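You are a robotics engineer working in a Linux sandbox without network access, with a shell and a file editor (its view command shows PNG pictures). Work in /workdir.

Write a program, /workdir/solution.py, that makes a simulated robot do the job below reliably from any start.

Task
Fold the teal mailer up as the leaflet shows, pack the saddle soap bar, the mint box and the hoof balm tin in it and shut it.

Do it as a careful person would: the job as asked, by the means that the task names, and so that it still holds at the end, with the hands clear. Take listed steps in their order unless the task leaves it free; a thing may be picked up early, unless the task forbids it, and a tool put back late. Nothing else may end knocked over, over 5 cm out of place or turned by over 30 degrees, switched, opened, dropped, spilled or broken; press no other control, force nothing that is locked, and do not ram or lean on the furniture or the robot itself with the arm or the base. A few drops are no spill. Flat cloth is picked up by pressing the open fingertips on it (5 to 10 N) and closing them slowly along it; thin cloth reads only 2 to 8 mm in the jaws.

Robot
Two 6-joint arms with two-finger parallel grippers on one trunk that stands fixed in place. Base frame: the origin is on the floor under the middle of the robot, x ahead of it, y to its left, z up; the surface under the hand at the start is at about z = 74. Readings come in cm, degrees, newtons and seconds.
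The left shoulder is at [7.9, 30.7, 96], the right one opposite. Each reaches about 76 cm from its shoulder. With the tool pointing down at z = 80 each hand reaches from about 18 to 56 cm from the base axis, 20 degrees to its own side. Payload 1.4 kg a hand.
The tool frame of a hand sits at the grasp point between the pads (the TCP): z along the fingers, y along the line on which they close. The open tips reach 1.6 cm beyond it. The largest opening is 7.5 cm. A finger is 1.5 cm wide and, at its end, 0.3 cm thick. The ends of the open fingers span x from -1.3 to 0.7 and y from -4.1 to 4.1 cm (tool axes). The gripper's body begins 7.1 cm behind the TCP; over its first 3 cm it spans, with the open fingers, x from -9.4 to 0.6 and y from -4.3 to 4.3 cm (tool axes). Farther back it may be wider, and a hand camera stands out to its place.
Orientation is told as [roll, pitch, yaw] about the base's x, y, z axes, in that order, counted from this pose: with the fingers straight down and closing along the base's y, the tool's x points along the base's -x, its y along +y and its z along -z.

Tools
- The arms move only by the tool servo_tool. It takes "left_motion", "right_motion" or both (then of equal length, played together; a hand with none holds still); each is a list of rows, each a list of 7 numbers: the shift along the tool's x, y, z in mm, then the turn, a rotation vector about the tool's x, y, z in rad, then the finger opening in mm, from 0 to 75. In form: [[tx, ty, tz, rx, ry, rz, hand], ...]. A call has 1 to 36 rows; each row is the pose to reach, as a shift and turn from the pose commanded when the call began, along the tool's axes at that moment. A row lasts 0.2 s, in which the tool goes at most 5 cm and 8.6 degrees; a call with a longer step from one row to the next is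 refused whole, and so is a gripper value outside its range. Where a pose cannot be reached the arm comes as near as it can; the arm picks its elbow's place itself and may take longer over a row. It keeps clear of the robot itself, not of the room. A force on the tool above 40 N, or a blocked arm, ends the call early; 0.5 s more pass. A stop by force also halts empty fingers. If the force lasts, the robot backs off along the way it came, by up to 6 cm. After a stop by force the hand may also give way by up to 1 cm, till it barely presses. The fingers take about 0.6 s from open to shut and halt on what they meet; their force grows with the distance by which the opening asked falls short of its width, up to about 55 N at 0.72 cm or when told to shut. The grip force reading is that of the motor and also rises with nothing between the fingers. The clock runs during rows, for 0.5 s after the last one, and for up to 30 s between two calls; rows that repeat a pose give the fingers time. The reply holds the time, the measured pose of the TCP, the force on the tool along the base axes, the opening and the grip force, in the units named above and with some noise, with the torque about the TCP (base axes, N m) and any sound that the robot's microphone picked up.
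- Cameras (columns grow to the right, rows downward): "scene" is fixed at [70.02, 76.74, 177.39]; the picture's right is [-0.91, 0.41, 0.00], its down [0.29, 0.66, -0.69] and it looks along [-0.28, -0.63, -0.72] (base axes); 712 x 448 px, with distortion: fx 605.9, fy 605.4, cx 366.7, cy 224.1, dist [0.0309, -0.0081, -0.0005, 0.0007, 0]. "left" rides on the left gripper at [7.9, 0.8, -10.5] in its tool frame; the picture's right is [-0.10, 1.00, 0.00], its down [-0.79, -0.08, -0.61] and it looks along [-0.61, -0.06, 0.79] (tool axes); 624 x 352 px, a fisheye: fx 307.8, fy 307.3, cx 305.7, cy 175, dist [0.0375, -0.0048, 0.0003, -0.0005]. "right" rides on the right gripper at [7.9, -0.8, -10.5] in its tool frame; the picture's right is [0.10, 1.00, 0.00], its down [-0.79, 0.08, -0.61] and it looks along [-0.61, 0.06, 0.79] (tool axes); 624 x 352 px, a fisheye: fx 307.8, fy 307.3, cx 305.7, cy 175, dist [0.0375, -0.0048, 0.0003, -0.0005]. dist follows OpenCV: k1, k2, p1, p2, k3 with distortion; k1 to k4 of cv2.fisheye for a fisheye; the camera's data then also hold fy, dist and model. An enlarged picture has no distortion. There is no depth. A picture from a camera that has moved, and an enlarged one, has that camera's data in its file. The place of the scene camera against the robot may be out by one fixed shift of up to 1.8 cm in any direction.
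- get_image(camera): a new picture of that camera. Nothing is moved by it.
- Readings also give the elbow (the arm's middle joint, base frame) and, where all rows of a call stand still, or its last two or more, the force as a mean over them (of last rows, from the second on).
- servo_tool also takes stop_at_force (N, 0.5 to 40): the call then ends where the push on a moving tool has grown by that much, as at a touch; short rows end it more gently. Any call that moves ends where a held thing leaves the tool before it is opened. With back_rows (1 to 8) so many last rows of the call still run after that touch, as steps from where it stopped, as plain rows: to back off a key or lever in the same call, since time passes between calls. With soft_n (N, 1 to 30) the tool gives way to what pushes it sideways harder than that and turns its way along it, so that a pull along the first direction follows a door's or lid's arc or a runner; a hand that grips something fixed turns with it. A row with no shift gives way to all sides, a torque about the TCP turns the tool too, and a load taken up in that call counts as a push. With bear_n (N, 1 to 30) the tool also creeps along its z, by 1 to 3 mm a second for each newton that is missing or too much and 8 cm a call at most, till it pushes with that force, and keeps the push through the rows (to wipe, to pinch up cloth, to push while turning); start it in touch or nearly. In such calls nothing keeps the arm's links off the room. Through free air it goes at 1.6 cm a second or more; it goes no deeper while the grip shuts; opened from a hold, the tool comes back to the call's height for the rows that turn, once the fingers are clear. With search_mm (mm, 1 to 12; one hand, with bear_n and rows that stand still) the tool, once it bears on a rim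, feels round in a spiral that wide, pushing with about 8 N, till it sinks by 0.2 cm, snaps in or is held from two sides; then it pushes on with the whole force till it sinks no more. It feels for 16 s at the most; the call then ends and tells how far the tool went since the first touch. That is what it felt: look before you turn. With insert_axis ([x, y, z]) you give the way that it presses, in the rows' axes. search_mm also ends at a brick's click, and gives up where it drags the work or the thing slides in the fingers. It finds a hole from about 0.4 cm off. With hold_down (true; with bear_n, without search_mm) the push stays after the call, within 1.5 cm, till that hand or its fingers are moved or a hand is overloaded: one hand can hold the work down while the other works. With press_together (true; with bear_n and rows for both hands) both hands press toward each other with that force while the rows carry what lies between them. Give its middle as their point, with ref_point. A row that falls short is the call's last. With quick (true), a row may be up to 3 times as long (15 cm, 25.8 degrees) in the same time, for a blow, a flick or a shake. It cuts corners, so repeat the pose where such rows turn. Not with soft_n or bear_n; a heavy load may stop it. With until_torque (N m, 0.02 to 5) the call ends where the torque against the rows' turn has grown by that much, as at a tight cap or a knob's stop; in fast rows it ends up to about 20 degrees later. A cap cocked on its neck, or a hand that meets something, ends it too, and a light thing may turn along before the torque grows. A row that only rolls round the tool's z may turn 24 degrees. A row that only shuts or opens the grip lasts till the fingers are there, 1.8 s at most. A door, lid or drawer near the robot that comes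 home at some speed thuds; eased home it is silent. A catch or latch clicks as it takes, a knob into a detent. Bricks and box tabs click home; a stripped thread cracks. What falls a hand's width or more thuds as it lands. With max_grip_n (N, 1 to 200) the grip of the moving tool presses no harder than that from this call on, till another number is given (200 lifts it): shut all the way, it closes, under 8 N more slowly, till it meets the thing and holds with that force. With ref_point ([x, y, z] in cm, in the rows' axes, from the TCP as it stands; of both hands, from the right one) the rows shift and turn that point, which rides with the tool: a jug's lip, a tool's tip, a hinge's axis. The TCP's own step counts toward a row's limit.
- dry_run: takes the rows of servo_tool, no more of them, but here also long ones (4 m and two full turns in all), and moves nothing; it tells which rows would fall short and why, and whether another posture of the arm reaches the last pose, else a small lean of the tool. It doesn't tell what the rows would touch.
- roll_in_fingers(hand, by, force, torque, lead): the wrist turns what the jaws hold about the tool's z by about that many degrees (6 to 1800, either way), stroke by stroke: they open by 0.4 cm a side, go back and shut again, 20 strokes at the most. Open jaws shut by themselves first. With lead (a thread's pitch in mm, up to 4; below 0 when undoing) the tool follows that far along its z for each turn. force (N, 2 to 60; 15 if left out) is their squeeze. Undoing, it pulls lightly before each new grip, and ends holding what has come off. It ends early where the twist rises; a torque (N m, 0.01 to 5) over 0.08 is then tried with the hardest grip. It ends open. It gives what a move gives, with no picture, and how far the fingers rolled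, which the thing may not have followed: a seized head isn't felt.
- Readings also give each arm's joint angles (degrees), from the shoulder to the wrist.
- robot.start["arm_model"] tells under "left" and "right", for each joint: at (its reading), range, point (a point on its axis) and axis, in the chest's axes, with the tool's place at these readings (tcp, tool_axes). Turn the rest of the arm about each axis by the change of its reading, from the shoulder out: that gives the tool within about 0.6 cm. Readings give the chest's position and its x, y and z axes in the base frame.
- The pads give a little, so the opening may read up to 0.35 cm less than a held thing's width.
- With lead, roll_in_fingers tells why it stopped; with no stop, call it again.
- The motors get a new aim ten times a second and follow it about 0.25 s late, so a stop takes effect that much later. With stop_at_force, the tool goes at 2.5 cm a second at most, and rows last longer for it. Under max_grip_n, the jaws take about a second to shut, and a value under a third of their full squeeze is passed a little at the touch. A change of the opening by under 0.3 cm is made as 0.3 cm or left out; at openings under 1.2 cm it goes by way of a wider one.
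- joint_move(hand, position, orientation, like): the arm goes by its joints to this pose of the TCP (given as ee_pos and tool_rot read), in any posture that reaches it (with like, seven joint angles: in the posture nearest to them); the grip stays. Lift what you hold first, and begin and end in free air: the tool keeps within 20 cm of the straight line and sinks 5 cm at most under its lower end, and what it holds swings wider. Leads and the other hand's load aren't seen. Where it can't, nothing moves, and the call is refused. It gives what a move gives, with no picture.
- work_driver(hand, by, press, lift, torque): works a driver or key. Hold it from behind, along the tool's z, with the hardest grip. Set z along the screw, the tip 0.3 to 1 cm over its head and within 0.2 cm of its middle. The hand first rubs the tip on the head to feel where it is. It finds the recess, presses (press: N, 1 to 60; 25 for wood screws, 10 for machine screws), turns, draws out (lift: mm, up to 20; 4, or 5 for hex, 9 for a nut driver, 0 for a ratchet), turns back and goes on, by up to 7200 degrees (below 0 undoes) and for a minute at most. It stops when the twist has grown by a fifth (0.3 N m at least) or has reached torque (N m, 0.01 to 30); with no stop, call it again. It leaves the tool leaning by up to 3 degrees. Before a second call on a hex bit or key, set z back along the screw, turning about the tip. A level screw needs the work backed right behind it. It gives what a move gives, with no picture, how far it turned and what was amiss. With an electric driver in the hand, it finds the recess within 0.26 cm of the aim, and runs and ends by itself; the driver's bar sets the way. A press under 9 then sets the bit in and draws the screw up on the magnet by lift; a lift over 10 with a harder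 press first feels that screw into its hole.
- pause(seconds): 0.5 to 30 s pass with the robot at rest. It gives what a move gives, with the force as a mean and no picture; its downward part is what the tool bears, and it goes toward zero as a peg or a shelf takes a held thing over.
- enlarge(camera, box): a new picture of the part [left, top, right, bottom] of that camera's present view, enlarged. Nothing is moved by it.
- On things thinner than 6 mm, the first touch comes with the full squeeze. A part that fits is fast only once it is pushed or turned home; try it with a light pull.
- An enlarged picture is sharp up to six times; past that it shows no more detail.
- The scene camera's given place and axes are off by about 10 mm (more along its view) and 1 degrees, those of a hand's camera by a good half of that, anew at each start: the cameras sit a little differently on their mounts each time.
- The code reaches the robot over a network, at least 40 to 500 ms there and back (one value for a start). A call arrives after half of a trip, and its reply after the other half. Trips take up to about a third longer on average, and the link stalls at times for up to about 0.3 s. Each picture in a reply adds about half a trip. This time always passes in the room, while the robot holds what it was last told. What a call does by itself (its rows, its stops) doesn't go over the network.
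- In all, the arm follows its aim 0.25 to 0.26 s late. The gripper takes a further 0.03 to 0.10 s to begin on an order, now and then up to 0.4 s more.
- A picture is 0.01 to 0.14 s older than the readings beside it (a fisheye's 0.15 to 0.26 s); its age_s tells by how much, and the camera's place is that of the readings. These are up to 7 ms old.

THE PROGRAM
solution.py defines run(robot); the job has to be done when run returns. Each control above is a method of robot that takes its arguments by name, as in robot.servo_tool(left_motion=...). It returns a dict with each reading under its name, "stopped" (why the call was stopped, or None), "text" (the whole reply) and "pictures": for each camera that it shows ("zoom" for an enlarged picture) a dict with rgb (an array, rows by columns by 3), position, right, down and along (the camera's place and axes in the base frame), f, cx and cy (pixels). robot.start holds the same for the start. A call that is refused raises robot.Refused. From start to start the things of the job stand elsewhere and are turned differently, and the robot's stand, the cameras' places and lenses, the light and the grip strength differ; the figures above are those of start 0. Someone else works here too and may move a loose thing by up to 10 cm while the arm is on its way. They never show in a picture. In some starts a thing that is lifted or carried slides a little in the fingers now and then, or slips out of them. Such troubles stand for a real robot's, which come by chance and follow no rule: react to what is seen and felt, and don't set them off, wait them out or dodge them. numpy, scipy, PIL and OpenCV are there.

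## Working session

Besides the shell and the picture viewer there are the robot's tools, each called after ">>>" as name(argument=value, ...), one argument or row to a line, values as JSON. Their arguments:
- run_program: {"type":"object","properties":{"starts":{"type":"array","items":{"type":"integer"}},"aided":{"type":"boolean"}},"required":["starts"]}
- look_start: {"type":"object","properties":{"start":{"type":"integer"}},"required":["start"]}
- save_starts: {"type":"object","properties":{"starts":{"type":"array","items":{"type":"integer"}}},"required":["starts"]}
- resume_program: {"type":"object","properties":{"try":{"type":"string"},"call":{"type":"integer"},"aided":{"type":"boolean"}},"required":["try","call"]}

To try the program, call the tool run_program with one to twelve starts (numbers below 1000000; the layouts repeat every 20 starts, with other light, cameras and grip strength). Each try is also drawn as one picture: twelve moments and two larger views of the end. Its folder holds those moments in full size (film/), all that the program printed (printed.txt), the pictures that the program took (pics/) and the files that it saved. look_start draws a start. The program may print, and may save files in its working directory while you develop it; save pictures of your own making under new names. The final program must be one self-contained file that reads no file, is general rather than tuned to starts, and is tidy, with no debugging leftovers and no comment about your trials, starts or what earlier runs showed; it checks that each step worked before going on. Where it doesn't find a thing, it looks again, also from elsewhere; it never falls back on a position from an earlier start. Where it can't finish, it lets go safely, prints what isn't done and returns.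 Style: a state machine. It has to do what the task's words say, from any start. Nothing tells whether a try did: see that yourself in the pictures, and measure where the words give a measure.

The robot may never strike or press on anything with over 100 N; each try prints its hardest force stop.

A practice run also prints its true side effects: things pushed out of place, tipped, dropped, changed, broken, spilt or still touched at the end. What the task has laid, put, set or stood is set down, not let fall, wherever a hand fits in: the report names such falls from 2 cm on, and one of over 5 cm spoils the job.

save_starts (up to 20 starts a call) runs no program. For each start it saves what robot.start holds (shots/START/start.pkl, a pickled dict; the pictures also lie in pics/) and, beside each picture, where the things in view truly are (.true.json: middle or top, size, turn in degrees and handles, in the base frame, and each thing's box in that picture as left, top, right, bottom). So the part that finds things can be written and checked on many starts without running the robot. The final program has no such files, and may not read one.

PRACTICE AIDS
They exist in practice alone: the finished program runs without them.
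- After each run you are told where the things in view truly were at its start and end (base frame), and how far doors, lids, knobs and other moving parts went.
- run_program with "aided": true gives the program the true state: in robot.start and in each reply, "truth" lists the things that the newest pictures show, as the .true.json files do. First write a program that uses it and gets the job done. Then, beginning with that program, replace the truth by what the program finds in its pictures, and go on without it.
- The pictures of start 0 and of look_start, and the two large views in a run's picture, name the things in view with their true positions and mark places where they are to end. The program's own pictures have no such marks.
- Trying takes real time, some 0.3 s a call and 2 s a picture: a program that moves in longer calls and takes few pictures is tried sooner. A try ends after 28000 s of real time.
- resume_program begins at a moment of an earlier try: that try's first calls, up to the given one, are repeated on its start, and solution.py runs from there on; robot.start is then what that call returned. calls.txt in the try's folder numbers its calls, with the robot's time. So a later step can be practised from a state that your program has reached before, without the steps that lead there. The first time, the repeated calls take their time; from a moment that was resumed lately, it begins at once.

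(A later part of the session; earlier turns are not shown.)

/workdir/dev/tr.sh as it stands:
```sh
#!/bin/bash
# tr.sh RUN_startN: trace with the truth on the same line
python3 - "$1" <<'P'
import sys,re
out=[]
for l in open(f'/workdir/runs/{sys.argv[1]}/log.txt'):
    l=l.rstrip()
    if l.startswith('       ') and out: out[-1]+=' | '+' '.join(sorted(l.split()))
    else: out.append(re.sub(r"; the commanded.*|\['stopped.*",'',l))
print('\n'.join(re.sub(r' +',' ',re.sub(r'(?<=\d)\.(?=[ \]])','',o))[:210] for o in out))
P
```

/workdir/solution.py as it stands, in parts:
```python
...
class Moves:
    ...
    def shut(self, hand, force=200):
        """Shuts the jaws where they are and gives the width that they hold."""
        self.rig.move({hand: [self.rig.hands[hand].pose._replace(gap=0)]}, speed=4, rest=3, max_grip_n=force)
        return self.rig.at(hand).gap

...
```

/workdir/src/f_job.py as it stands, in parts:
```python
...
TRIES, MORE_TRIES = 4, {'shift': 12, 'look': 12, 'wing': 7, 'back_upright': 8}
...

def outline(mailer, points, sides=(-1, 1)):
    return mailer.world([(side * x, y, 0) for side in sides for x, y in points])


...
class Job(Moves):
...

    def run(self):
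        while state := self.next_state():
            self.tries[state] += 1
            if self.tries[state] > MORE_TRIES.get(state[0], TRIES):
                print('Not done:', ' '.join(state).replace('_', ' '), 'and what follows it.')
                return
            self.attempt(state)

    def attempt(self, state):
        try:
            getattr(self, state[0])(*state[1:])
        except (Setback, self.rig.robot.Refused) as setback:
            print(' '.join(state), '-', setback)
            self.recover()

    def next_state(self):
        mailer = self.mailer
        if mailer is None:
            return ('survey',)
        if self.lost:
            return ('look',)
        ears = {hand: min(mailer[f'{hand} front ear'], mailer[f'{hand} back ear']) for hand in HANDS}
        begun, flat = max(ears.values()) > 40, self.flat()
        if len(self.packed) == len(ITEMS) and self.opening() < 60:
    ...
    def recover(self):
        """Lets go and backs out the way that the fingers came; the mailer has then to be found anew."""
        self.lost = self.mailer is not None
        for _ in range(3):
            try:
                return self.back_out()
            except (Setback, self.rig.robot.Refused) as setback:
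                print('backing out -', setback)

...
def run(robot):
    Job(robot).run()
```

```bash
cd /workdir; dev/tr.sh 136_start88
```

```text
398 t1125 tuck
 410 unbend_tuck l tip=[ 5.2 -1.6 16.9] e=[ 0.3 -0.5 -1.8] dR=[-4 2 -0] g=4.40 | M(39.0,-1.0,74.2,-92) back=90 lid=-10 lw=100 rw=3 tuck=92
 412 unbend_tuck l tip=[ 0.1 3.5 16.6] e=[ 0.1 0.1 -0.3] dR=[-0 0 0] g=4.40 | M(39.0,-1.0,74.2,-92) back=90 lid=-10 lw=100 rw=3 tuck=92
 414 unbend_tuck l tip=[-0.2 6.6 20.6] e=[-0.2 -0.2 -0.2] dR=[-0 0 0] g=4.42 | M(39.2,-1.1,74.2,-92) back=90 lid=-10 lw=100 rw=3 tuck=43
 417 unbend_tuck l tip=[ 4.8 -1.3 20 ] e=[-0.2 0.1 0.3] dR=[ 1 -0 -0] g=4.40 | M(39.2,-1.1,74.2,-92) back=90 lid=-10 lw=100 rw=3 tuck=72
 saw a0.66 M(39.2,-0.3,-91) front=89 back=92 lid=-5 tuck=73 lfe=90 lbe=90 lw=102 lo=90 lt=90 li=90 rfe=90 rbe=90 rw=6 ro=90 rt=90 ri=90 | [ 0.24 0.14 -0.58] lt+9 li-9 rt+9 ri-8
425 t1191 wing right
 saw a0.71 M(39.4,-0.5,-91) front=89 back=91 lid=-15 tuck=74 lfe=90 lbe=90 lw=101 lo=90 lt=90 li=90 rfe=90 rbe=90 rw=83 ro=90 rt=90 ri=90 | [ 0.25 0.02 -0.03] lt+9 li-9 rt+9 ri-8
443 t1239 wing right
 saw a0.72 M(39.6,-0.4,-90) front=90 back=91 lid=-14 tuck=73 lfe=90 lbe=90 lw=101 lo=90 lt=90 li=90 rfe=90 rbe=90 rw=99 ro=90 rt=90 ri=90 | [ 0.21 0.02 -0.2 ] lt+9 li-9 rt+9 ri-8
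460 t1285 square_wing left
 saw a0.61 M(39.7,-0.5,-90) front=89 back=91 lid=-14 tuck=85 lfe=90 lbe=90 lw=91 lo=90 lt=90 li=90 rfe=90 rbe=90 rw=99 ro=90 rt=90 ri=90 | [ 0.27 -0 -0.44] tuck+13 lt+9 li-9 rt+9 ri-8
469 t1308 square_wing right
 saw a0.71 M(39.7,-0.5,-90) front=89 back=91 lid=-14 tuck=74 lfe=90 lbe=90 lw=92 lo=90 lt=90 li=90 rfe=90 rbe=90 rw=93 ro=90 rt=90 ri=90 | [ 0.25 0.02 -0.28] lt+9 li-9 rt+9 ri-8
478 t1332 close
 481 take_lid r tip=[-0.1 9.2 21.4] e=[ 0 0.2 -0.1] dR=[ 1 0 -0] g=5.98 | M(39.6,-1.1,74.1,-91) back=89 lid=-12 lw=90 rw=91 tuck=72
 483 take_lid r tip=[ 0.1 8 19.1] e=[ 0.2 0.1 -0.4] dR=[-0 -0 -0] g=5.98 | M(39.6,-1.1,74.1,-91) back=89 lid=-12 lw=90 rw=91 tuck=72
 485 take_lid r tip=[ 0.2 5.8 16 ] e=[ 0.3 0.3 -0.5] dR=[ 0 -1 -0] g=5.41 | M(39.6,-1.1,74.1,-91) back=90 lid=-4 lw=90 rw=91 tuck=117
 487 take_lid r tip=[ 0.4 2.4 13.1] e=[ 0.4 1 -0.5] dR=[ 2 -1 -1] g=3.57 | M(39.6,-1.1,74.1,-91) back=90 lid=9 lw=90 rw=91 tuck=132
 489 take_lid r tip=[ 0.4 1.4 12.4] e=[ 0.4 0.7 -0.3] dR=[ 1 -1 -1] g=2.70 | M(39.5,-1.1,74.1,-91) back=91 lid=20 lw=90 rw=91 tuck=142
 491 lower_lid r tip=[ 0.7 -2.8 7.1] e=[ 0.8 -0.6 -1.4] dR=[-2 -2 0] g=2.72 | M(39.3,-1.4,74.1,-92) back=91 lid=77 lw=90 rw=91 tuck=138
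 493 lower_lid r tip=[ 0.5 -3.4 8.5] e=[ 0.5 0.3 -0.8] dR=[ 1 -1 -1] g=4.85 | M(39.4,-1.4,74.1,-92) back=91 lid=75 lw=90 rw=91 tuck=102
 495 press_lid r tip=[ 0.6 -3.7 6.8] e=[ 0.7 0.3 -0.5] dR=[ 0 -2 -1] g=4.83 | M(39.4,-1.4,74.1,-92) back=91 lid=92 lw=90 rw=91 tuck=88
 498 let_go r tip=[-0.4 -3.3 12.6] e=[-0.3 0.7 0.3] dR=[ 1 1 -1] g=4.85 | M(39.4,-1.4,74.1,-92) back=91 lid=91 lw=90 rw=91 tuck=88
 saw a0.83 M(39.3,-0.7,-91) front=89 back=92 lid=87 tuck=106 lfe=90 lbe=90 lw=90 lo=90 lt=90 li=90 rfe=90 rbe=90 rw=90 ro=90 rt=90 ri=90 | [0.15 0.03 0.04] tuck+18 lt+9 li-9 rt+9 ri-8
end 502 t1382
```

View /workdir/runs/136_start88/film.png

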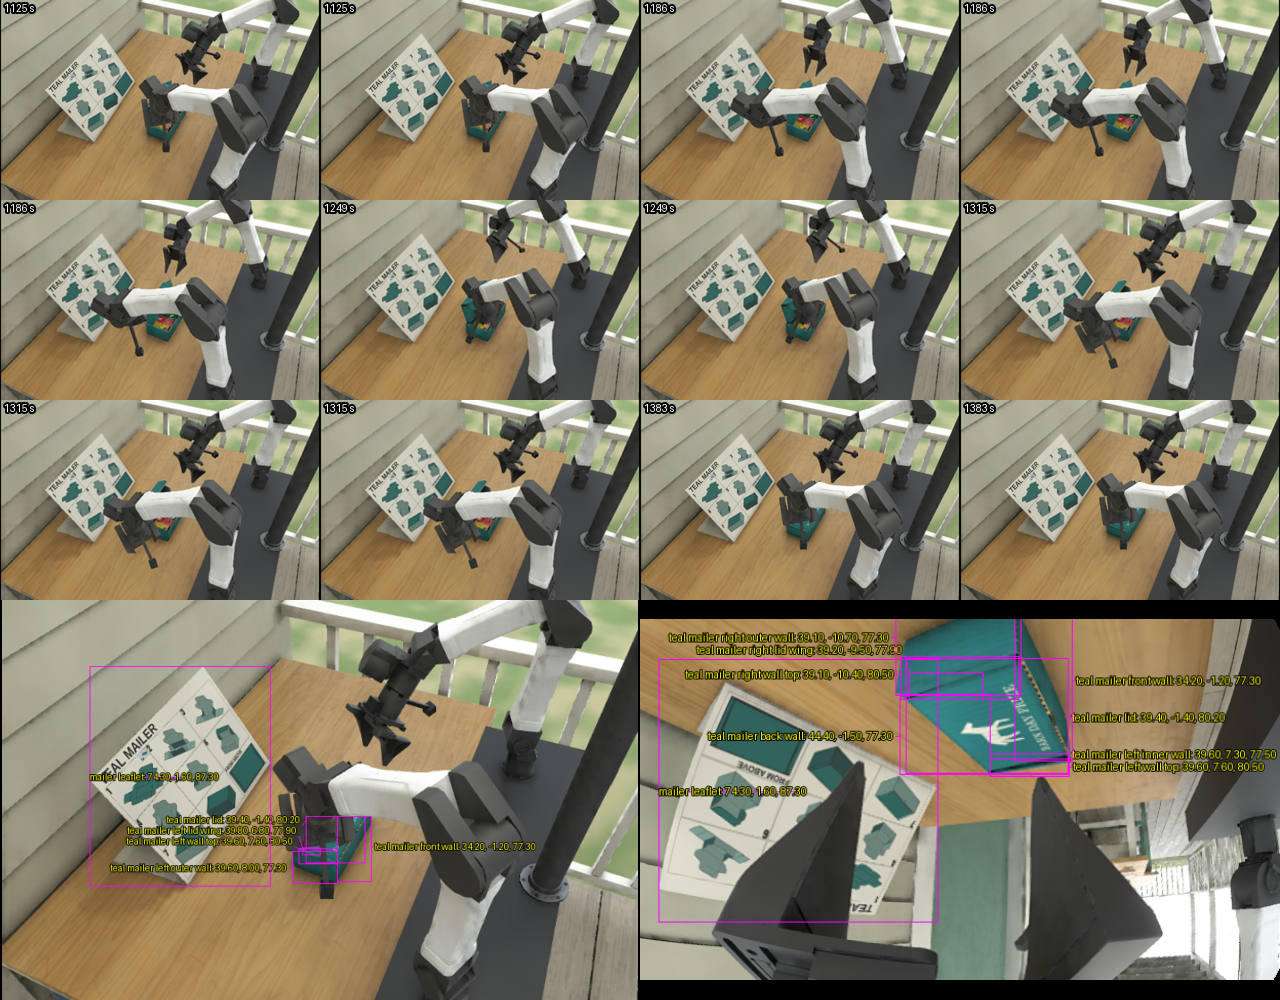

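```bash
cd /workdir; cat src/e_items.py
```

```text
# ---------------------------------------------------------------- finding a way

GRIP_FORCE = 10
GRIP_HEIGHT = 0.6       # of the fingertips above what the thing lies on
CARRY_HEIGHT = 2.8
LEANS = (12, 20, 28, 35)
NO_LOAD = np.zeros((0, 4))
FINGER = [(-0.2, 1.2, 0.4), (-0.5, -0.4, 0.7), (-0.2, -2.4, 0.9), (-2, -2.4, 0.9), (-0.4, -4.6, 1), (-4.6, -4.6, 1), (-7.4, -6, 1)]
Grasp = namedtuple('Grasp', 'hand heading lean gap')


def over(centre, grasp, height, gap, back=0.0):
    """The pose at a thing that lies along the heading, with the tips leaning that way; back is along the fingers."""
    R = rot(EZ, grasp.heading - 90) @ tool(0, (0, grasp.lean))
    return Pose(vec(*centre[:2], TABLE + GRIP_HEIGHT + height) - back * R[:, 2], R, gap)


def bearing(hand, point):
    """The direction from the arm's foot to the point."""
    x, y, _ = (point - arm_base(SIDE[hand])).T
    return np.degrees(np.arctan2(y, x))


def hand_for(point):
    return 'left' if point[1] > 0 else 'right'


def footprint(item, centre, heading):
    """Points all over a thing that lies there."""
    grid = np.array([(x * item.length, y * item.width, 0) for x in np.linspace(-0.5, 0.5, 5) for y in (-0.5, 0, 0.5)])
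    return centre[..., None, :] + grid @ rot(EZ, -heading)


def card_samples(step=1.2):
    """Points all over the card: panel number and place on the flat blank."""
    ticks = np.arange(-TUCK_END, TUCK_END, step)
    grid = np.array([(x, y, CARD / 2) for x in ticks for y in ticks])
    grid = grid[panel_at(grid) >= 0]
    return np.r_[panel_at(grid), RIM_PANEL[::4]], np.vstack([grid, RIM_POINT[::4]])


CARD_PANEL, CARD_POINT = card_samples()


def hand_balls(gap):
    return np.vstack([HULL, [(x, y * (gap / 2 + 0.7 * radius), z, radius) for x, z, radius in FINGER for y in (-1, 1)],
                      [(x, y, -8.6, 1.5) for x in (-7.9, -4.4, -0.9) for y in (-2.8, 2.8)], (3.2, 0, -12, 0.8)])


def line(first, last):
    return [between(first, last, part) for part in steps(0, 1, 2.5 / max(np.linalg.norm(last.tip - first.tip), 2.5))[1:]]


class Surroundings:
    """What a hand has to keep clear of: the mailer, loose things and whatever stands behind the free table top."""

    def __init__(self, arms, mailer, spots, ground):
        self.arms, self.ground = arms, ground
        self.tree = KDTree(np.vstack([mailer.place(CARD_PANEL, CARD_POINT)] + [
            footprint(item, spot.centre + item.height * EZ, spot.heading) for item, spot in spots.items()]))

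    def distance(self, points):
        distance, index = self.tree.query(points)
        return distance - 0.6 * (index < len(CARD_POINT))

    def clearance(self, poses, load=NO_LOAD):
        """How far the hand and its load (balls in the tool's frame) keep clear in each pose."""
        held = 2 * load[:, 1].max(initial=0)
        balls = np.array([np.vstack([hand_balls(max(pose.gap, held)), load]) for pose in poses])
        centres = np.array([pose.tip + (own[:, :3] - TIP) @ pose.R.T for pose, own in zip(poses, balls)])
        height = centres[..., 2] - TABLE
        gaps = [self.distance(centres), on_map(self.ground.room, centres) + 1 + 0.3 * height,
                np.where(balls[..., 2] < -5, height - 0.5, np.inf)]
        return (np.min(gaps, 0) - balls[..., 3]).min(1)

    def ease(self, hand, poses):
        return min(self.arms[hand].ease(*poses), 4 * (self.clearance(poses).min() - 0.6), 12)

    def route(self, hand, goal, lowest=0.0, load=NO_LOAD):
        """A clear path to goal: the direct one, or else one by way of higher up and farther out."""
        arm = self.arms[hand]

        def path(height, out_first, out_last):
            first, last = (pose._replace(tip=vec(*pose.tip[:2], max(pose.tip[2], TABLE + height)) - out * arm.side * EY)
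                           for pose, out in ((arm.pose, out_first), (goal, out_last)))
            return [first, *arm.sweep(last, first), goal]

        def cost(detour):
            corners = path(*detour)
            poses = [pose for leg in zip([arm.pose] + corners, corners) for pose in line(*leg)]
            lack = np.maximum(2.7 - self.clearance(poses, load), 0)
            return (lack ** 2).sum() + 5 * max(-arm.ease(*corners[:-1]), 0) + np.dot(detour, (0.5 if len(load) else 0.15, 0.15, 0.15))

        if cost((lowest, 0, 0)) - 0.5 * lowest < 1:
            return path(lowest, 0, 0)
        return path(*min(((lowest + rise, *outs) for rise in (0, 6, 12, 20)
                          for outs in ((0, 0), (8, 0), (0, 8), (8, 8), (16, 0), (16, 16))), key=cost))

    def grasp(self, item, spot, leans):
        """The handiest way to grip the thing where it lies, or None."""
        hand = hand_for(spot.centre)
        outward = bearing(hand, spot.centre)
        headings = outward + np.arange(-90, 91, 30) if item.length == item.width else spot.heading + vec(0, 180)

        def merit(grasp):
            ease = self.ease(hand, [over(spot.centre, grasp, rise, grasp.gap, back)
                                    for rise, back in ((0, 0), (0, 8), (4, 0), (5, 8))])
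            return ease + 3 * grasp.gap - grasp.lean / 10 - abs(wrap(grasp.heading - outward)) / 30 if ease > 0 else -np.inf

        best = max((Grasp(hand, heading, lean, gap) for heading in headings for lean in leans
                    for gap in (7.5, item.width + 1.6)), key=merit)
        return best if np.isfinite(merit(best)) else None

    def slide(self, item, spot, leans):
        """A clear way along which to slide the thing, if may be to where it can be gripped."""
        def cost(way):
            covered = footprint(item, spot.centre + np.outer(np.linspace(0.25, 1, 4), way), spot.heading)
            lack = (np.maximum(2 - self.distance(covered + item.height / 2 * EZ).min(1), 0).sum()
                    + 3 * max(2 - on_map(self.ground.table, covered[-1]).min(), 0))
            goal = spot.centre + way
            reach = np.linalg.norm((goal - arm_base(SIDE[hand_for(goal)]))[:2])
            return 10 * lack + abs(reach - 42) + 15 * (lack > 1 or not self.grasp(item, spot._replace(centre=goal), leans))

        return min((length * swing(EX, EY, angle)[0] for length in (6, 12) for angle in range(0, 360, 24)), key=cost)


# ---------------------------------------------------------------- carrying

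class Carrier:
    """Takes the loose things up, carries them and sets them down."""

    def __init__(self, rig):
        self.rig = rig

    def travel(self, hand, path):
        self.rig.move({hand: path}, speed=3.5, turn=7, rest=4)

    def hover(self, grasp, spot, around):
        self.travel(grasp.hand, around.route(grasp.hand, over(spot.centre, grasp, 0, grasp.gap, 8), 11))

    def reach_round(self, grasp, spot):
        self.rig.move({grasp.hand: [over(spot.centre, grasp, 0, grasp.gap, back) for back in (2.5, 1.5, 0.9, 0.4, 0)]},
                      speed=1.4, rest=3)

    def back_off(self, hand):
        pose = self.rig.hands[hand].pose
        self.rig.move({hand: [pose._replace(tip=pose.tip + 3 * EZ - 4 * pose.R[:, 2])]}, rest=3)

    def take(self, item, grasp, spot):
        """Grips the thing and lifts it a little."""
        self.rig.move({grasp.hand: [over(spot.centre, grasp, 0, min(item.width + 2.2, grasp.gap))]}, speed=1.4)
        self.rig.move({grasp.hand: [over(spot.centre, grasp, 0, 0)]}, speed=4, rest=3, max_grip_n=GRIP_FORCE)
        self.rig.laden = grasp.hand
        self.check_hold(item, grasp.hand)
        self.rig.move({grasp.hand: [over(spot.centre, grasp, CARRY_HEIGHT, 0)]}, speed=1.2)
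        self.check_hold(item, grasp.hand)

    def check_hold(self, item, hand):
        if not -0.7 < self.rig.at(hand).gap - item.width < 0.5:
            raise Setback(f'the {item.name} is not in the fingers')

    def carry(self, item, grasp, centre, around):
        """Brings the held thing low over centre."""
        goal = over(centre, grasp, CARRY_HEIGHT, 0)
        load = (footprint(item, goal.tip, grasp.heading) - goal.tip) @ goal.R + TIP
        self.travel(grasp.hand, around.route(grasp.hand, goal, load=np.c_[load, np.full(len(load), 0.5)]))
        self.check_hold(item, grasp.hand)

    def set_down(self, item, grasp, centre, floor=0.0, slide=NO_PUSH):
        """Lowers the thing at centre, slides it on by so much, and lets go."""
        def pose(gap, rise=0.0, back=0.0, slid=1):
            return over(centre + slid * slide, grasp, floor + rise, gap, back)

        self.check_hold(item, grasp.hand)
        self.rig.move({grasp.hand: [pose(0, 2.5, slid=0), pose(0, 0.7, slid=0), pose(0, 0.4), pose(0),
                                    pose(0)._replace(push=-1.5 * EZ)]}, speed=1, rest=2)
        self.rig.laden = None
        self.rig.move({grasp.hand: [pose(item.width + 0.9)]}, speed=4, rest=3)
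        self.rig.move({grasp.hand: [pose(item.width + 0.9, 2.5), pose(item.width + 0.9, 2.5, 6)]}, speed=1.5, rest=4)

    def put_aside(self, hand):
        """Lowers what the hand may still hold till it lies on something, and lets go."""
        pose = self.rig.hands[hand].pose
        self.rig.laden = None
        if self.rig.at(hand).gap > 1:
            self.rig.move({hand: [pose._replace(tip=vec(*pose.tip[:2], TABLE + GRIP_HEIGHT))]}, speed=1, rest=2)

    def fetch(self, item, spot, way, around, look):
        """Slides a thing along that way under a fingertip, which presses behind its middle so as not to tip it.
        look(hand) finds the thing from close by. Gives the hand that did it."""
        hand, behind = hand_for(spot.centre), item.height * EZ - 1.4 * unit(way)

        def poses(R, start=spot.centre + behind):
            return [Pose(start + 2 * EZ - 5 * R[:, 2], R), Pose(start + 2 * EZ, R), Pose(start, R, 0, -6 * EZ),
                    *(Pose(start + part * way, R, 0, 3 * unit(way) - 6 * EZ) for part in (0.05, 0.5, 1)),
                    Pose(start + way, R), Pose(start + way + 3 * EZ - 5 * R[:, 2], R)]

        R = max((rot(EZ, bearing(hand, spot.centre) - 90 + swerve) @ tool(yaw, (0, lean)) for swerve in (0, 45, -45)
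                 for lean in (15, 30, 0, 45, -15, 60) for yaw in (0, 60, -60, 90, -90)), key=lambda R: around.ease(hand, poses(R)))
        self.travel(hand, around.route(hand, poses(R)[0], 11))
        centre = (look(hand) or spot).centre
        if np.linalg.norm(centre - spot.centre) < 3:
            self.rig.move({hand: poses(R, centre + behind)[1:3]}, speed=0.6, rest=2)
            self.rig.move({hand: poses(R, vec(*(centre + behind)[:2], self.rig.at(hand).tip[2]))[3:]}, speed=0.8, rest=3)
        return hand
```

```bash
cd /workdir && cat src/b_model.py
```

```text
# ---------------------------------------------------------------- the mailer

CARD = 0.27
HALF_WIDTH, HALF_DEPTH, HEIGHT = 9.33, 5.15, 6.3
EAR_HINGE, EAR_END = 8.99, 13.58
WING_HINGE, WING_END = 8.21, 13.5
FRONT_END, LID_HINGE, TUCK_HINGE, TUCK_END = 11.39, 11.44, 21.48, 27.12
TOP_HINGE, INNER_HINGE, INNER_END = 15.63, 16.3, 22.23
LID_LENGTH = TUCK_HINGE - LID_HINGE

Panel = namedtuple('Panel', 'parent pivot axis outline')


def mailer_panels():
    """The blank's panels, parents first, with their outlines as they lie flat."""
    panels = {}

    def add(name, parent, pivot, axis, outline):
        panels[name] = Panel(parent, vec(*pivot, CARD / 2), vec(*axis, 0), np.array(outline, float))

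    def both(half):
        return half + [(-x, y) for x, y in half[::-1]]

    add('base', None, (0, 0), (1, 0), both([(HALF_WIDTH, -HALF_DEPTH), (HALF_WIDTH, HALF_DEPTH)]))
    add('front', 'base', (0, -HALF_DEPTH), (-1, 0),
        both([(0.3, -10.34), (0.8, -10.6), (1.12, -FRONT_END), (EAR_HINGE, -FRONT_END), (EAR_HINGE, -HALF_DEPTH)]))
    add('back', 'base', (0, HALF_DEPTH), (1, 0), both([(EAR_HINGE, HALF_DEPTH), (EAR_HINGE, LID_HINGE)]))
    add('lid', 'back', (0, LID_HINGE), (1, 0), both([(WING_HINGE, LID_HINGE), (WING_HINGE, TUCK_HINGE)]))
    add('tuck', 'lid', (0, TUCK_HINGE), (1, 0),
        both([(7.68, TUCK_HINGE), (7.68, 24.9), (7.52, 25.75), (7.0, 26.52), (6.28, 26.98), (5.5, TUCK_END)]))
    ear = [(EAR_HINGE, 5.5), (13.2, 5.5), (EAR_END, 5.88), (EAR_END, 9.62), (11.15, 11.04), (EAR_HINGE, 11.18)]
    flaps = [
        ('front ear', 'front', EAR_HINGE, [(x, -y) for x, y in ear[::-1]]),
        ('back ear', 'back', EAR_HINGE, ear),
        ('wing', 'lid', WING_HINGE, [(WING_HINGE, 11.78), (9.43, 12.02), (10.68, 12.72), (11.78, 13.7),
                                     (12.8, 14.95), (WING_END, 16), (WING_END, 18.8), (WING_HINGE, 20.78)]),
        ('outer', 'base', HALF_WIDTH, [(HALF_WIDTH, -HALF_DEPTH), (9.8, -5.28), (TOP_HINGE, -5.28),
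                                       (TOP_HINGE, 5.28), (9.8, 5.28), (HALF_WIDTH, HALF_DEPTH)]),
        ('top', '{} outer', TOP_HINGE, [(TOP_HINGE, -4.86), (INNER_HINGE, -4.83),
                                        (INNER_HINGE, 4.83), (TOP_HINGE, 4.86)]),
        ('inner', '{} top', INNER_HINGE, [(INNER_HINGE, -4.83), (INNER_END, -4.5),
                                          (INNER_END, 4.5), (INNER_HINGE, 4.83)])]
    for hand, side in SIDE.items():
        for name, parent, hinge, outline in flaps:
            add(f'{hand} {name}', parent.format(hand), (side * hinge, 0), (0, -side),
                [(side * x, y) for x, y in outline[::side]])
    return panels


PANELS = mailer_panels()
NAMES = list(PANELS)
PLACE, CREASES = ['x', 'y', 'yaw'], NAMES[1:]
CHART_SCALE, CHART_HALF = 40, 30


def panel_chart():
    """A raster of the flat blank that holds each panel's number, and -1 beside the card."""
    chart = np.full((2 * CHART_HALF * CHART_SCALE,) * 2, -1, np.int16)
    for number, panel in reversed(list(enumerate(PANELS.values()))):
        cv2.fillPoly(chart, [np.round((panel.outline + CHART_HALF) * CHART_SCALE).astype(np.int32)], number)
    return chart


CHART = panel_chart()


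def panel_at(points):
    cell = np.clip((points[..., :2] + CHART_HALF) * CHART_SCALE + 0.5, 0, len(CHART) - 1).astype(int)
    return CHART[cell[..., 1], cell[..., 0]]


def rim_samples(step=0.45):
    """Points on both faces along all panels' rims: panel number, place on the flat blank, direction."""
    rows = []
    for number, panel in enumerate(PANELS.values()):
        for a, b in zip(panel.outline, np.roll(panel.outline, -1, 0)):
            count = int(np.linalg.norm(b - a) / step)
            rows += [(number, *(a + (b - a) * (i + 0.5) / count), z, *unit(b - a), 0)
                     for i in range(count) for z in (0, CARD)]
    rows = np.array(rows)
    rows = rows[(np.abs(rows[:, 1]) < INNER_END - 0.1) | (np.abs(rows[:, 2]) > 1.3)]      # the tabs are white
    return rows[:, 0].astype(int), rows[:, 1:4], rows[:, 4:]


RIM_PANEL, RIM_POINT, RIM_DIRECTION = rim_samples()


class Mailer:
    """The mailer's place on the table (x, y, yaw) and the angle of each crease."""

    def __init__(self, values):
        self.values = {**dict.fromkeys(CREASES, 0.0), **values}
        self.R, self.origin = rot(EZ, self['yaw']), vec(self['x'], self['y'], TABLE)
        frames = {'base': (self.R, self.origin)}
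        for name, fold in zip(CREASES, rotvec([PANELS[name].axis * self[name] for name in CREASES])):
            (R, t), pivot = frames[PANELS[name].parent], PANELS[name].pivot
            frames[name] = R @ fold, t + R @ (pivot - fold @ pivot)
        self.turns, self.shifts = (np.array(part) for part in zip(*frames.values()))

    def __getitem__(self, key):
        return self.values[key]

    def but(self, changes):
        return Mailer({**self.values, **changes})

    def toward(self, goal, part=1.0):
        """The mailer as it is folded, so far on its way to the goal's place."""
        return self.but({key: self[key] + part * wrap(goal[key] - self[key]) for key in PLACE})

    def near(self, other, distance, angle):
        return np.linalg.norm(self.origin - other.origin) < distance and abs(wrap(self['yaw'] - other['yaw'])) < angle

    def world(self, point):
        return self.origin + np.asarray(point, float) @ self.R.T

    def local(self, point):
        return (point - self.origin) @ self.R

    def place(self, numbers, points):
        """Where points of the flat blank, each on its panel, now are in the room."""
        return np.einsum('...ij,...j->...i', self.turns[numbers], points) + self.shifts[numbers]

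    def cast(self, eye, rays, memory=None):
        """For each ray: the distance to the card, and whether it meets a teal face there and not a cut edge.
        memory keeps each panel's last result for the same rays."""
        memory = {} if memory is None else memory
        distance, teal = np.full(len(rays), np.inf), np.zeros(len(rays), bool)
        for number, (turn, shift) in enumerate(zip(self.turns, self.shifts)):
            key = turn.tobytes() + shift.tobytes()
            if memory.get(number, [None])[0] != key:
                memory[number] = key, *meet_panel(number, (eye - shift) @ turn, rays @ turn)
            _, index, reach, face = memory[number]
            nearer = reach < distance[index]
            distance[index[nearer]], teal[index[nearer]] = reach[nearer], face[nearer]
        return distance, teal


def meet_panel(number, eye, rays):
    """The rays, in the flat blank's frame, that meet this panel: their numbers, distances, and which meet its face."""
    faces = (vec(0, CARD)[:, None] - eye[2]) / (rays[:, 2] + 1e-9)
    near, far = faces.min(0), faces.max(0)
    first, second = (panel_at(eye[:2] + rays[:, :2] * reach[:, None]) for reach in (near, far))
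    index = np.flatnonzero(((first == number) | (second == number)) & (near > 0))
    return index, np.where(first == number, near, far)[index], first[index] >= 0


# ---------------------------------------------------------------- pictures

class View:
    """A hand camera's picture with the camera's pose and the joint readings that go with it."""

    def __init__(self, hand, picture, q, lead, pose):
        self.hand, self.q, self.lead = hand, q, lead
        self.eye, self.axes = pose
        self.focal, self.centre = vec(picture['f'], picture['fy']), vec(picture['cx'], picture['cy'])
        self.lens = np.r_[np.asarray(picture['dist'])[::-1], 1]
        self.rgb = np.asarray(picture['rgb'])
        colour = self.rgb.astype(np.float32)
        red, green, blue = np.moveaxis(colour, -1, 0)
        bright = colour.mean(-1)
        self.teal = ((green + blue) / 2 - red) / (bright + 20)
        smooth = cv2.blur(colour, (3, 3))
        grey = (np.ptp(smooth, axis=-1) < 0.2 * bright + 8) & (smooth @ vec(-0.5, 1, -0.5) < 0.07 * bright + 4) & (bright < 130)
        robot = cv2.morphologyEx(grey.astype(np.uint8), cv2.MORPH_OPEN, np.ones((5, 5), np.uint8))
        self.hidden = cv2.dilate(robot, np.ones((7, 7), np.uint8)).astype(np.float32)
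        self.warmth = (smooth[..., 0] - smooth[..., 2]) / (smooth.mean(-1) + 20)

    def project(self, points, pose=None):
        eye, axes = pose or (self.eye, self.axes)
        p = (points - eye) @ axes
        off = np.linalg.norm(p[..., :2], axis=-1, keepdims=True) + 1e-9
        angle = np.minimum(np.arctan2(off, p[..., 2:]), 1.6)
        return self.centre + self.focal * p[..., :2] / off * angle * np.polyval(self.lens, angle ** 2)

    def rays(self, pixels):
        p = (pixels - self.centre) / self.focal
        off = angle = np.linalg.norm(p, axis=-1, keepdims=True) + 1e-9
        for _ in range(5):
            angle = off / np.polyval(self.lens, np.minimum(angle, 1.6) ** 2)
        return np.concatenate([p / off * np.sin(angle), np.cos(angle)], -1) @ self.axes.T


def sample(image, pixels, outside=np.nan):
    pixels = np.ascontiguousarray(pixels, np.float32)
    return cv2.remap(image, pixels, None, cv2.INTER_LINEAR, borderMode=cv2.BORDER_CONSTANT, borderValue=outside)


Edges = namedtuple('Edges', 'index target normal offset found')


def match_edges(view, mailer, reach, chosen=None):
    """Where the teal ends in the picture, within reach pixels of each rim point that should show it."""
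    index = np.arange(len(RIM_PANEL)) if chosen is None else np.flatnonzero(chosen)
    points = mailer.place(RIM_PANEL[index], RIM_POINT[index])
    pixels = view.project(points)
    along = view.project(mailer.place(RIM_PANEL[index], RIM_POINT[index] + 0.1 * RIM_DIRECTION[index])) - pixels
    normal = unit(along)[:, ::-1] * [1, -1]
    sides = np.concatenate([pixels - 0.7 * normal, pixels + 0.7 * normal])
    distance, teal = (part.reshape(2, -1) for part in mailer.cast(view.eye, view.rays(sides)))
    keep = (teal[0] != teal[1]) & (distance.min(0) > np.linalg.norm(points - view.eye, axis=1) - 0.6)
    keep &= (sample(view.hidden, pixels[None], 1)[0] < 0.5) & (np.linalg.norm(along, axis=1) > 0.2)
    index, pixels, normal = index[keep], pixels[keep], (normal * np.where(teal[:1].T, 1, -1))[keep]
    if not len(index):
        return Edges(index, pixels, normal, np.zeros(0), np.zeros(0, bool))
    steps = np.arange(-reach - 2.5, reach + 2.6, 0.5)
    profile = np.nan_to_num(sample(view.teal, pixels[:, None] + normal[:, None] * steps[:, None]))
    drop = profile[:, :-4] - profile[:, 4:]
    score = np.where(profile[:, :-10] > 0.2, drop[:, 3:-3], 0) * (1 - 0.3 * np.abs(steps[5:-5]) / reach)
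    best, row = score.argmax(1), np.arange(len(index))
    before, peak, after = (drop[row, best + k] for k in (2, 3, 4))
    offset = steps[5:-5][best] + 0.25 * np.clip((before - after) / np.minimum(before - 2 * peak + after, -1e-6), -2, 2)
    return Edges(index, pixels + normal * offset[:, None], normal, offset, score[row, best] > 0.1)


def edge_errors(view, mailer, edges, pose=None):
    pixels = view.project(mailer.place(RIM_PANEL[edges.index], RIM_POINT[edges.index]), pose)
    return ((pixels - edges.target) * edges.normal).sum(1)[edges.found]


def robust_step(errors, x, spread, scale):
    """Two reweighted Gauss-Newton steps on errors(x), with x held near 0 by its spread; also x's information."""
    for _ in range(2):
        error = errors(x)
        jacobian = np.stack([(errors(x + step) - error) / 0.01 for step in 0.01 * np.eye(len(x))], 1)
        weighted = jacobian.T / (1 + (error / scale) ** 2) / (4 * scale) ** 2
        information = weighted @ jacobian
        x = x - np.linalg.solve(information + np.diag(spread ** -2.0), weighted @ error + x / spread ** 2)
    return x, information


def nudged(pose, x):
    return pose[0] + x[:3], rotvec(x[3:]) @ pose[1]


def fit_camera(view, mailer):
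    """Moves the view's camera till the mailer fits its picture; gives the count of edge points that agree."""
    start, x = (view.eye, view.axes), np.zeros(6)
    for reach in (36, 28, 20, 14, 9, 5, 3, 2):
        edges = match_edges(view, mailer, reach)
        x, view.information = robust_step(lambda y: edge_errors(view, mailer, edges, nudged(start, y)),
                                          x, vec(2, 2, 2, 5, 5, 5), max(reach / 4, 0.6))
        view.eye, view.axes = nudged(start, x)
    agree = (np.abs(edge_errors(view, mailer, edges)) < 1.2).sum()
    return agree if agree > 0.7 * len(edges.index) else 0


MAP_STEP = 0.5
MAP_X, MAP_Y = np.arange(0, 90, MAP_STEP), np.arange(-75, 75, MAP_STEP)
MAP_POINTS = np.stack([*np.meshgrid(MAP_X, MAP_Y), np.full((len(MAP_Y), len(MAP_X)), TABLE)], -1)
POSE_NOISE = np.diag(vec(0.05, 0.05, 0.05, 0.12, 0.12, 0.12) ** 2)


def search_blank(views):
    """The flat blank's rough place, by sliding its shape over the pictures as laid on the table."""
    evidence = 0
    for view in views:
        pixels = view.project(MAP_POINTS)
        evidence = evidence + np.clip(5 * sample(view.teal, pixels, 0), -1, 1) * (sample(view.hidden, pixels, 1) < 0.5)
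    evidence = np.pad(evidence.astype(np.float32), 60)
    grid = np.stack([*np.meshgrid(*[np.arange(-60, 61) * MAP_STEP] * 2), np.zeros((121, 121))], -1)
    results = []
    for yaw in range(-180, 180, 4):
        shape = (panel_at(grid @ rot(EZ, yaw)) >= 0).astype(np.float32)
        scores = cv2.matchTemplate(evidence, 2 * shape - cv2.dilate(shape, np.ones((13, 13))), cv2.TM_CCORR)
        _, score, _, (column, row) = cv2.minMaxLoc(scores)
        results.append((score / shape.sum(), MAP_X[column], MAP_Y[row], yaw))
    score, x, y, yaw = max(results)
    return Mailer({'x': x, 'y': y, 'yaw': yaw}) if score > 0.3 else None


def calibrate(arms, sessions):
    """Fits both arms' errors to sessions of (blank, views whose cameras were fitted to that blank). Gives the
    blanks' true places and each view's misfit; the views' cameras are moved along with their blank."""
    seen = [(number, view, blank.local(view.eye), blank.R.T @ view.axes,
             np.linalg.cholesky(np.linalg.inv(np.linalg.inv(view.information + 1e-3 * np.eye(6)) + POSE_NOISE)).T)
            for number, (blank, views) in enumerate(sessions) for view in views]
    count = 2 * len(Arm.PRIOR)

    def misfits(x):
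        for arm, errors in zip(arms.values(), x[:count].reshape(2, -1)):
            arm.errors = Arm.PRIOR + errors * Arm.SPREAD
        rows = []
        for number, view, eye, axes, weight in seen:
            *origin, yaw = x[count:].reshape(-1, 3)[number]
            R, arm = rot(EZ, yaw), arms[view.hand]
            view.eye, view.axes = vec(*origin, TABLE) + R @ eye, R @ axes
            eye, axes = arm.camera(view.q + arm.deviation(view.q, view.lead))
            rows.append(weight @ np.r_[eye - view.eye, logrot(axes @ view.axes.T)])
        return np.array(rows)

    first = np.r_[np.ravel([(arm.errors - Arm.PRIOR) / Arm.SPREAD for arm in arms.values()]),
                  [blank[key] for blank, _ in sessions for key in PLACE]]
    x = least_squares(lambda y: np.r_[misfits(y).ravel(), y[:count]], first, method='lm', ftol=1e-4).x
    misfit = np.sqrt((misfits(x) ** 2).mean(1))
    return [blank.but(dict(zip(PLACE, place))) for (blank, _), place in zip(sessions, x[count:].reshape(-1, 3))], misfit


class Evidence:
    """Rays through a picture, each weighted by how well a teal face would explain its pixels."""

    def __init__(self, view, centre):
        typical = np.percentile(np.r_[view.teal[view.teal > 0.25], 0.5], 70)
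        teal = np.clip(view.teal / typical, 0, 1)
        smooth, free = cv2.GaussianBlur(teal, (0, 0), 2.5), view.hidden < 0.5
        grid = np.zeros_like(free)
        grid[3::6, 3::6] = True
        rim = (np.abs(teal - smooth) > 0.12) & (smooth > 0.15) & (np.indices(teal.shape).sum(0) % 3 == 0)
        weight = 36 * grid * np.clip(4 * teal - 2.2, -1, 0.7) + 15 * rim * (teal - smooth)
        rows, columns = np.nonzero((grid | rim) & free)
        rays = view.rays(np.c_[columns, rows])
        near = np.linalg.norm(np.cross(centre - view.eye, rays), axis=1) < 27
        self.eye, self.rays, self.weight, self.memory = view.eye, rays[near], weight[rows, columns][near], {}

    def score(self, mailer):
        return self.weight[mailer.cast(self.eye, self.rays, self.memory)[1]].sum()


def search_near(views, expected):
    """The rough place of a mailer that is folded as expected but has been moved."""
    evidence, shifts = [Evidence(view, expected.origin) for view in views], np.arange(-12, 13, 4)
    return max((expected.but({'x': expected['x'] + x, 'y': expected['y'] + y, 'yaw': expected['yaw'] + yaw})
                for x in shifts for y in shifts for yaw in range(-45, 46, 15)),
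               key=lambda mailer: sum(part.score(mailer) for part in evidence))


RANGES = {'front': (0, 120), 'back': (0, 120), 'lid': (-70, 95), 'tuck': (-20, 120), 'ear': (-70, 130),
          'wing': (-40, 130), 'outer': (0, 92), 'top': (0, 100), 'inner': (0, 110)}
SIDE_STATES = [(0, 0, 0), (15, 0, 5), (45, 5, 10), (45, 20, 60), (52, 40, 70), (60, 40, 80), (75, 60, 100), (90, 82, 98)]


def alternatives(mailer, name):
    """Other ways in which this crease, and those that go with it, may stand."""
    *hand, kind = name.split()
    angles = np.arange(*RANGES[kind], 5.0)
    changes = [{name: angle} for angle in angles]
    if kind == 'back':
        changes += [{'back': angle, 'lid': mailer['lid'] + share * (mailer['back'] - angle)}
                    for angle in angles for share in (1, 1.5) if abs(mailer['back'] - angle) < 25]
    if kind == 'lid':
        changes += [{'lid': angle, 'tuck': 180 - angle} for angle in np.arange(60, 92, 2.5)]
    if kind == 'outer':
        changes += [dict(zip(side_creases(*hand), state)) for state in SIDE_STATES]
    return changes


def side_creases(hand):
    return [f'{hand} {part}' for part in ('outer', 'top', 'inner', 'front ear', 'back ear')]


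def fit_edges(views, mailer, creases, reach):
    """Fits the mailer, and a little each camera, to the edges in the pictures; also gives the share that agree."""
    keys, edges = PLACE + creases, [match_edges(view, mailer, reach) for view in views]
    spread = np.r_[2, 2, 5, np.full(len(creases), 6), np.tile(vec(0.1, 0.1, 0.1, 0.25, 0.25, 0.25), len(views))]

    def moved(x):
        return mailer.but({key: mailer[key] + change for key, change in zip(keys, x)})

    def errors(x):
        shape, nudges = moved(x), x[len(keys):].reshape(-1, 6)
        return np.concatenate([edge_errors(view, shape, found, nudged((view.eye, view.axes), nudge))
                               for view, found, nudge in zip(views, edges, nudges)])

    x = robust_step(errors, np.zeros(len(spread)), spread, max(reach / 5, 0.6))[0]
    return moved(x), (np.abs(errors(x)) < 1.5).sum() / max(sum(len(found.index) for found in edges), 150)


def own_edges(view, mailer, name):
    """A judge of how well one panel's rim meets those edges in the picture that no other panel explains."""
    own = RIM_PANEL == NAMES.index(name)
    others = match_edges(view, mailer, 3, ~own)
    taken = KDTree(others.target[others.found])

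    def judge(other):
        edges = match_edges(view, other, 4, own)
        return (taken.query(edges.target[edges.found])[0] > 4).sum() - (~edges.found).sum()

    return judge


def estimate(views, expected, creases):
    """The mailer as the pictures show it, and the share of its edges that they bear out.
    The other creases, and those that can't be seen, stay as expected."""
    evidence = [Evidence(view, expected.world(vec(0, 4, 4))) for view in views]

    def best(mailer, changes, judges=()):
        def merit(other):
            surprise = np.minimum([abs(other[name] - expected[name]) for name in creases], 30).sum()
            sunk = np.maximum(TABLE - 0.4 - other.place(RIM_PANEL[::20], RIM_POINT[::20])[:, 2], 0).sum()
            return (sum(part.score(other) for part in evidence) + 20 * sum(judge(other) for judge in judges)
                    - 5 * surprise - 100 * sunk)

        return max([mailer] + [mailer.but(change) for change in changes], key=merit)

    mailer = expected
    for sizes, reaches in (((4, 2, 1, 0.5), (10, 7, 5)), ((0.5,), (6, 5, 4, 3)), ((), (4, 3, 2))):
        for size in sizes:
            before = None
            while mailer is not before:
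                before, mailer = mailer, best(mailer, [{key: mailer[key] + sign * size * (3 if key == 'yaw' else 1)}
                                                       for key in PLACE for sign in (-1, 1)])
        for name in creases:
            judges = [own_edges(view, mailer, name) for view in views if not sizes]
            mailer = best(mailer, alternatives(mailer, name), judges)
        for reach in reaches:
            mailer, agreement = fit_edges(views, mailer, creases, reach)
    return mailer, agreement


# ---------------------------------------------------------------- the table and the things on it

def on_map(layer, points):
    cells = np.round((points[..., :2] - MAP_POINTS[0, 0, :2]) / MAP_STEP).astype(int)
    return layer[np.clip(cells[..., 1], 0, len(MAP_Y) - 1), np.clip(cells[..., 0], 0, len(MAP_X) - 1)]


def depth_inside(region):
    """Each map cell's distance from the region's rim, above 0 inside."""
    inside, outside = (cv2.distanceTransform(part.astype(np.uint8), cv2.DIST_L2, 5) for part in (region, ~region))
    return MAP_STEP * (inside - outside)


class Ground:
    """Maps of how far each place lies inside the table top, and before whatever stands behind the free top."""

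    def __init__(self, views, blank):
        top = panel_at(blank.local(MAP_POINTS)) >= 0
        for view in views:
            wood = np.median([np.percentile(other.warmth[other.hidden < 0.5], 75) for other in views if other.hand == view.hand])
            top |= sample(view.warmth, view.project(MAP_POINTS), 0) > 0.58 * wood
        top = depth_inside(depth_inside(depth_inside(top) > 0.9) > -5.5) > 4.5
        parts = cv2.connectedComponents(top.astype(np.uint8))[1]
        top = parts == on_map(parts, blank.origin)
        behind = np.any([on_map(top, share * MAP_POINTS) for share in np.arange(0.5, 1, 0.05)], 0)
        wide = depth_inside(depth_inside(top | ~behind) > 6) > -6.4
        self.table, self.room = depth_inside(top), depth_inside(wide)


Item = namedtuple('Item', 'name length width height colour slot')
Spot = namedtuple('Spot', 'centre heading fit')
ITEMS = [Item('saddle soap bar', 7.2, 4.4, 1.8, 'yellow', -4.0),
         Item('mint box', 7.6, 4.0, 1.7, 'red', 1.4),
         Item('hoof balm tin', 5.0, 5.0, 1.8, 'green', 5.0)]


def tint(view, item):
    """How much each pixel speaks for this thing (1) or against it (-1); card and fingers may hide it."""
    red, green, blue = np.moveaxis(np.log(cv2.GaussianBlur(view.rgb.astype(np.float32), (0, 0), 0.7) + 4), -1, 0)
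    reddish, yellowish = red - green, green - blue
    card = (reddish < -0.36) & (yellowish < -0.35 * reddish)
    hue, warmth = np.degrees(np.arctan2(reddish, yellowish)), reddish + yellowish
    wood = (yellowish > 0.25) & (np.abs(hue - 30) < 9)
    wood_hue, wood_warmth = np.median(np.r_[hue[wood], 28]), np.median(np.r_[warmth[wood], 0.65])
    shown = {'yellow': (hue > -8) & (hue < wood_hue - 7) & (yellowish > 0.25),
             'red': (hue > wood_hue + 22) & (hue < 125) & (reddish > 0.2),
             'green': (warmth < wood_warmth - 0.4) & ~card & ((view.hidden < 0.5) | (green > 4.6))}[item.colour]
    shown = cv2.morphologyEx(shown.astype(np.uint8), cv2.MORPH_CLOSE, np.ones((5, 5), np.uint8))
    return np.select([shown > 0, view.hidden > 0.5, card], [1, 0, -0.2], -1).astype(np.float32)


def beside_item(item, places, points):
    """How far points (level, n, 2) lie outside the thing, seen from above, for each of its places (x, y, heading)."""
    x, y = np.moveaxis(points[:, None] - places[:, None, :2], -1, 0)
    if item.length == item.width:
        return np.hypot(x[0], y[0]) - item.width / 2        # a tin's wall mirrors the table: only its top counts
    cos, sin = cosd(places[:, 2:]), sind(places[:, 2:])
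    return np.maximum(np.abs(cos * x + sin * y) - item.length / 2, np.abs(cos * y - sin * x) - item.width / 2).min(0)


def fit_item(item, view, image, guess):
    """Fits the thing's outline to the pixels round guess, a point on its top."""
    distance = np.linalg.norm(guess - view.eye)
    offsets = np.linspace(-8, 8, 80) * view.focal[0] / distance
    pixels = view.project(guess) + np.stack(np.meshgrid(offsets, offsets), -1)
    rays, depths = view.rays(pixels.reshape(-1, 2)), guess[2] - view.eye[2] - np.linspace(0, item.height, 4)
    points = (view.eye + depths[:, None, None] * rays / np.minimum(rays[:, 2:], -0.05))[..., :2]
    near = np.linalg.norm(points[0] - guess[:2], axis=1) < 8
    points, votes = points[:, near], sample(image, pixels, 0).ravel()[near]

    def best(places):
        return places[(np.clip(0.5 - beside_item(item, places, points) / 0.25, 0, 1) @ votes).argmax()]

    around = np.stack(np.meshgrid(*[vec(0, -1, 1)] * 3), -1).reshape(-1, 3)
    place = best(np.array([vec(*guess[:2], heading) + 1.2 * step for heading in range(0, 180, 15) for step in around[::3]]))
    for size in (0.8, 0.4, 0.4, 0.2, 0.2, 0.1, 0.1, 0.05):
        place = best(place + around * size * vec(1, 1, 15))
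    beside = beside_item(item, place[None], points)[0]
    inside, ring = votes[beside < 0], votes[(beside > 0.6) & (beside < 2)]
    fit = inside.sum() / (len(inside) + 1) - 1.5 * (ring > 0.5).sum() / ((np.abs(ring) > 0.1).sum() + 1) - distance / 300
    return Spot(vec(*place[:2], guess[2] - item.height), place[2], fit)


def find_item(item, views, allowed, floor=0.0):
    """Where the thing lies, among the points that allowed() lets pass, by the view that shows it best; or None."""
    top, spots = MAP_POINTS + (floor + item.height) * EZ, []
    for view in views:
        image = tint(view, item)
        disc = cv2.blur((sample(image, view.project(top), 0) > 0.5).astype(np.float32), (7, 7))
        promise = (disc - 2 * cv2.blur(disc, (25, 25))) * allowed(top)
        for _ in range(3):
            if promise.max() > 0.1:
                guess = top.reshape(-1, 3)[promise.argmax()]
                spots.append(fit_item(item, view, image, guess))
                promise[np.linalg.norm(top - guess, axis=-1) < 6] = 0
    return max((spot for spot in spots if spot.fit > 0.25 and allowed(spot.centre)), key=lambda spot: spot.fit, default=None)
```

```bash
cd /workdir && python3 - <<'E'
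p='src/f_job.py'; s=open(p).read()
old=s[s.index("    def run(self):"):s.index("    def next_state(self):")]
new='''    def run(self):
        while state := self.next_state():
            self.tries[state] += 1
            if self.tries[state] > MORE_TRIES.get(state[0], TRIES):
                print(f'Not done: the step "{describe(state)}" and what follows it.')
                return
            self.attempt(state)
        print('The mailer is folded, packed and shut.')

    def attempt(self, state):
        print(describe(state))
        try:
            getattr(self, state[0])(*state[1:])
        except (Setback, self.rig.robot.Refused) as setback:
            print('  setback:', setback)
            self.recover()

'''
s=s.replace(old,new)
s=s.replace('''def outline(mailer, points''','''def describe(state):
    return ' '.join(state).replace('_', ' ')


def outline(mailer, points''')
s=s.replace("print('backing out -', setback)","print('  setback in backing out:', setback)")
open(p,'w').write(s)
E
cat dev/seq.sh dev/build.py; python3 dev/build.py; python3 -m pyflakes solution.py 2>&1 | head; python3 -c "import solution"; wc solution.py; grep -n "open(\|pickle\|truth" solution.py
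```

```text
#!/bin/bash
# seq.sh RUN: state sequences after front_wall
for r in /workdir/runs/$1_start*; do echo "== ${r##*start}: $(awk '/^[0-9]+ t[0-9]+ /{printf "%s%s ",$3,($3=="pack"||$3=="park")?"":(" " substr($4,1,1)); st=$3; h=substr($4,1,1)} /click/{printf "[c] "} /^[a-zN].*( - |done)/{printf "<%s> ",substr($0,index($0," - ")+3,44)} /saw/{o=""; n=split(st=="ears"?("back," h "fe," h "be"):st=="back_upright"?"back":st=="tuck"?"tuck,lw,rw":(st~/wing/)?(h "w"):"",K,","); for(i=1;i<=n;i++) if(match($0," " K[i] "=[-0-9]+")) o=o (o?",":"") substr($0,RSTART+length(K[i])+2,RLENGTH-length(K[i])-2); if(o) printf "(%s) ",o}' $r/log.txt | sed 's/back_upright/up/g; s/square_wing/sq/g; s/survey //; s/calibrate/cal/; s/_wall//g; s/  */ /g')"; done
"""build.py [experiment.py[,more.py] [checkpoint.pkl ...]] -> solution.py (no argument: the final program)"""
import sys,glob,base64,zlib,pickle
s=''.join(open(f).read() for f in sorted(glob.glob('/workdir/src/*.py')))
if len(sys.argv)>1:
    s+=open('/workdir/dev/hooks.py').read()
    B=[open(f,'rb').read() for f in sys.argv[2:]]; s+=f"CHECKPOINTS={[base64.b64encode(zlib.compress(b)) for b in B]!r}\n"
    s+=''.join(open(f).read() for f in sys.argv[1].split(','))
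open('/workdir/solution.py','w').write(s); compile(s,'solution.py','exec')
python3.13: No module named pyflakes
  2156  13386 109941 solution.py
```

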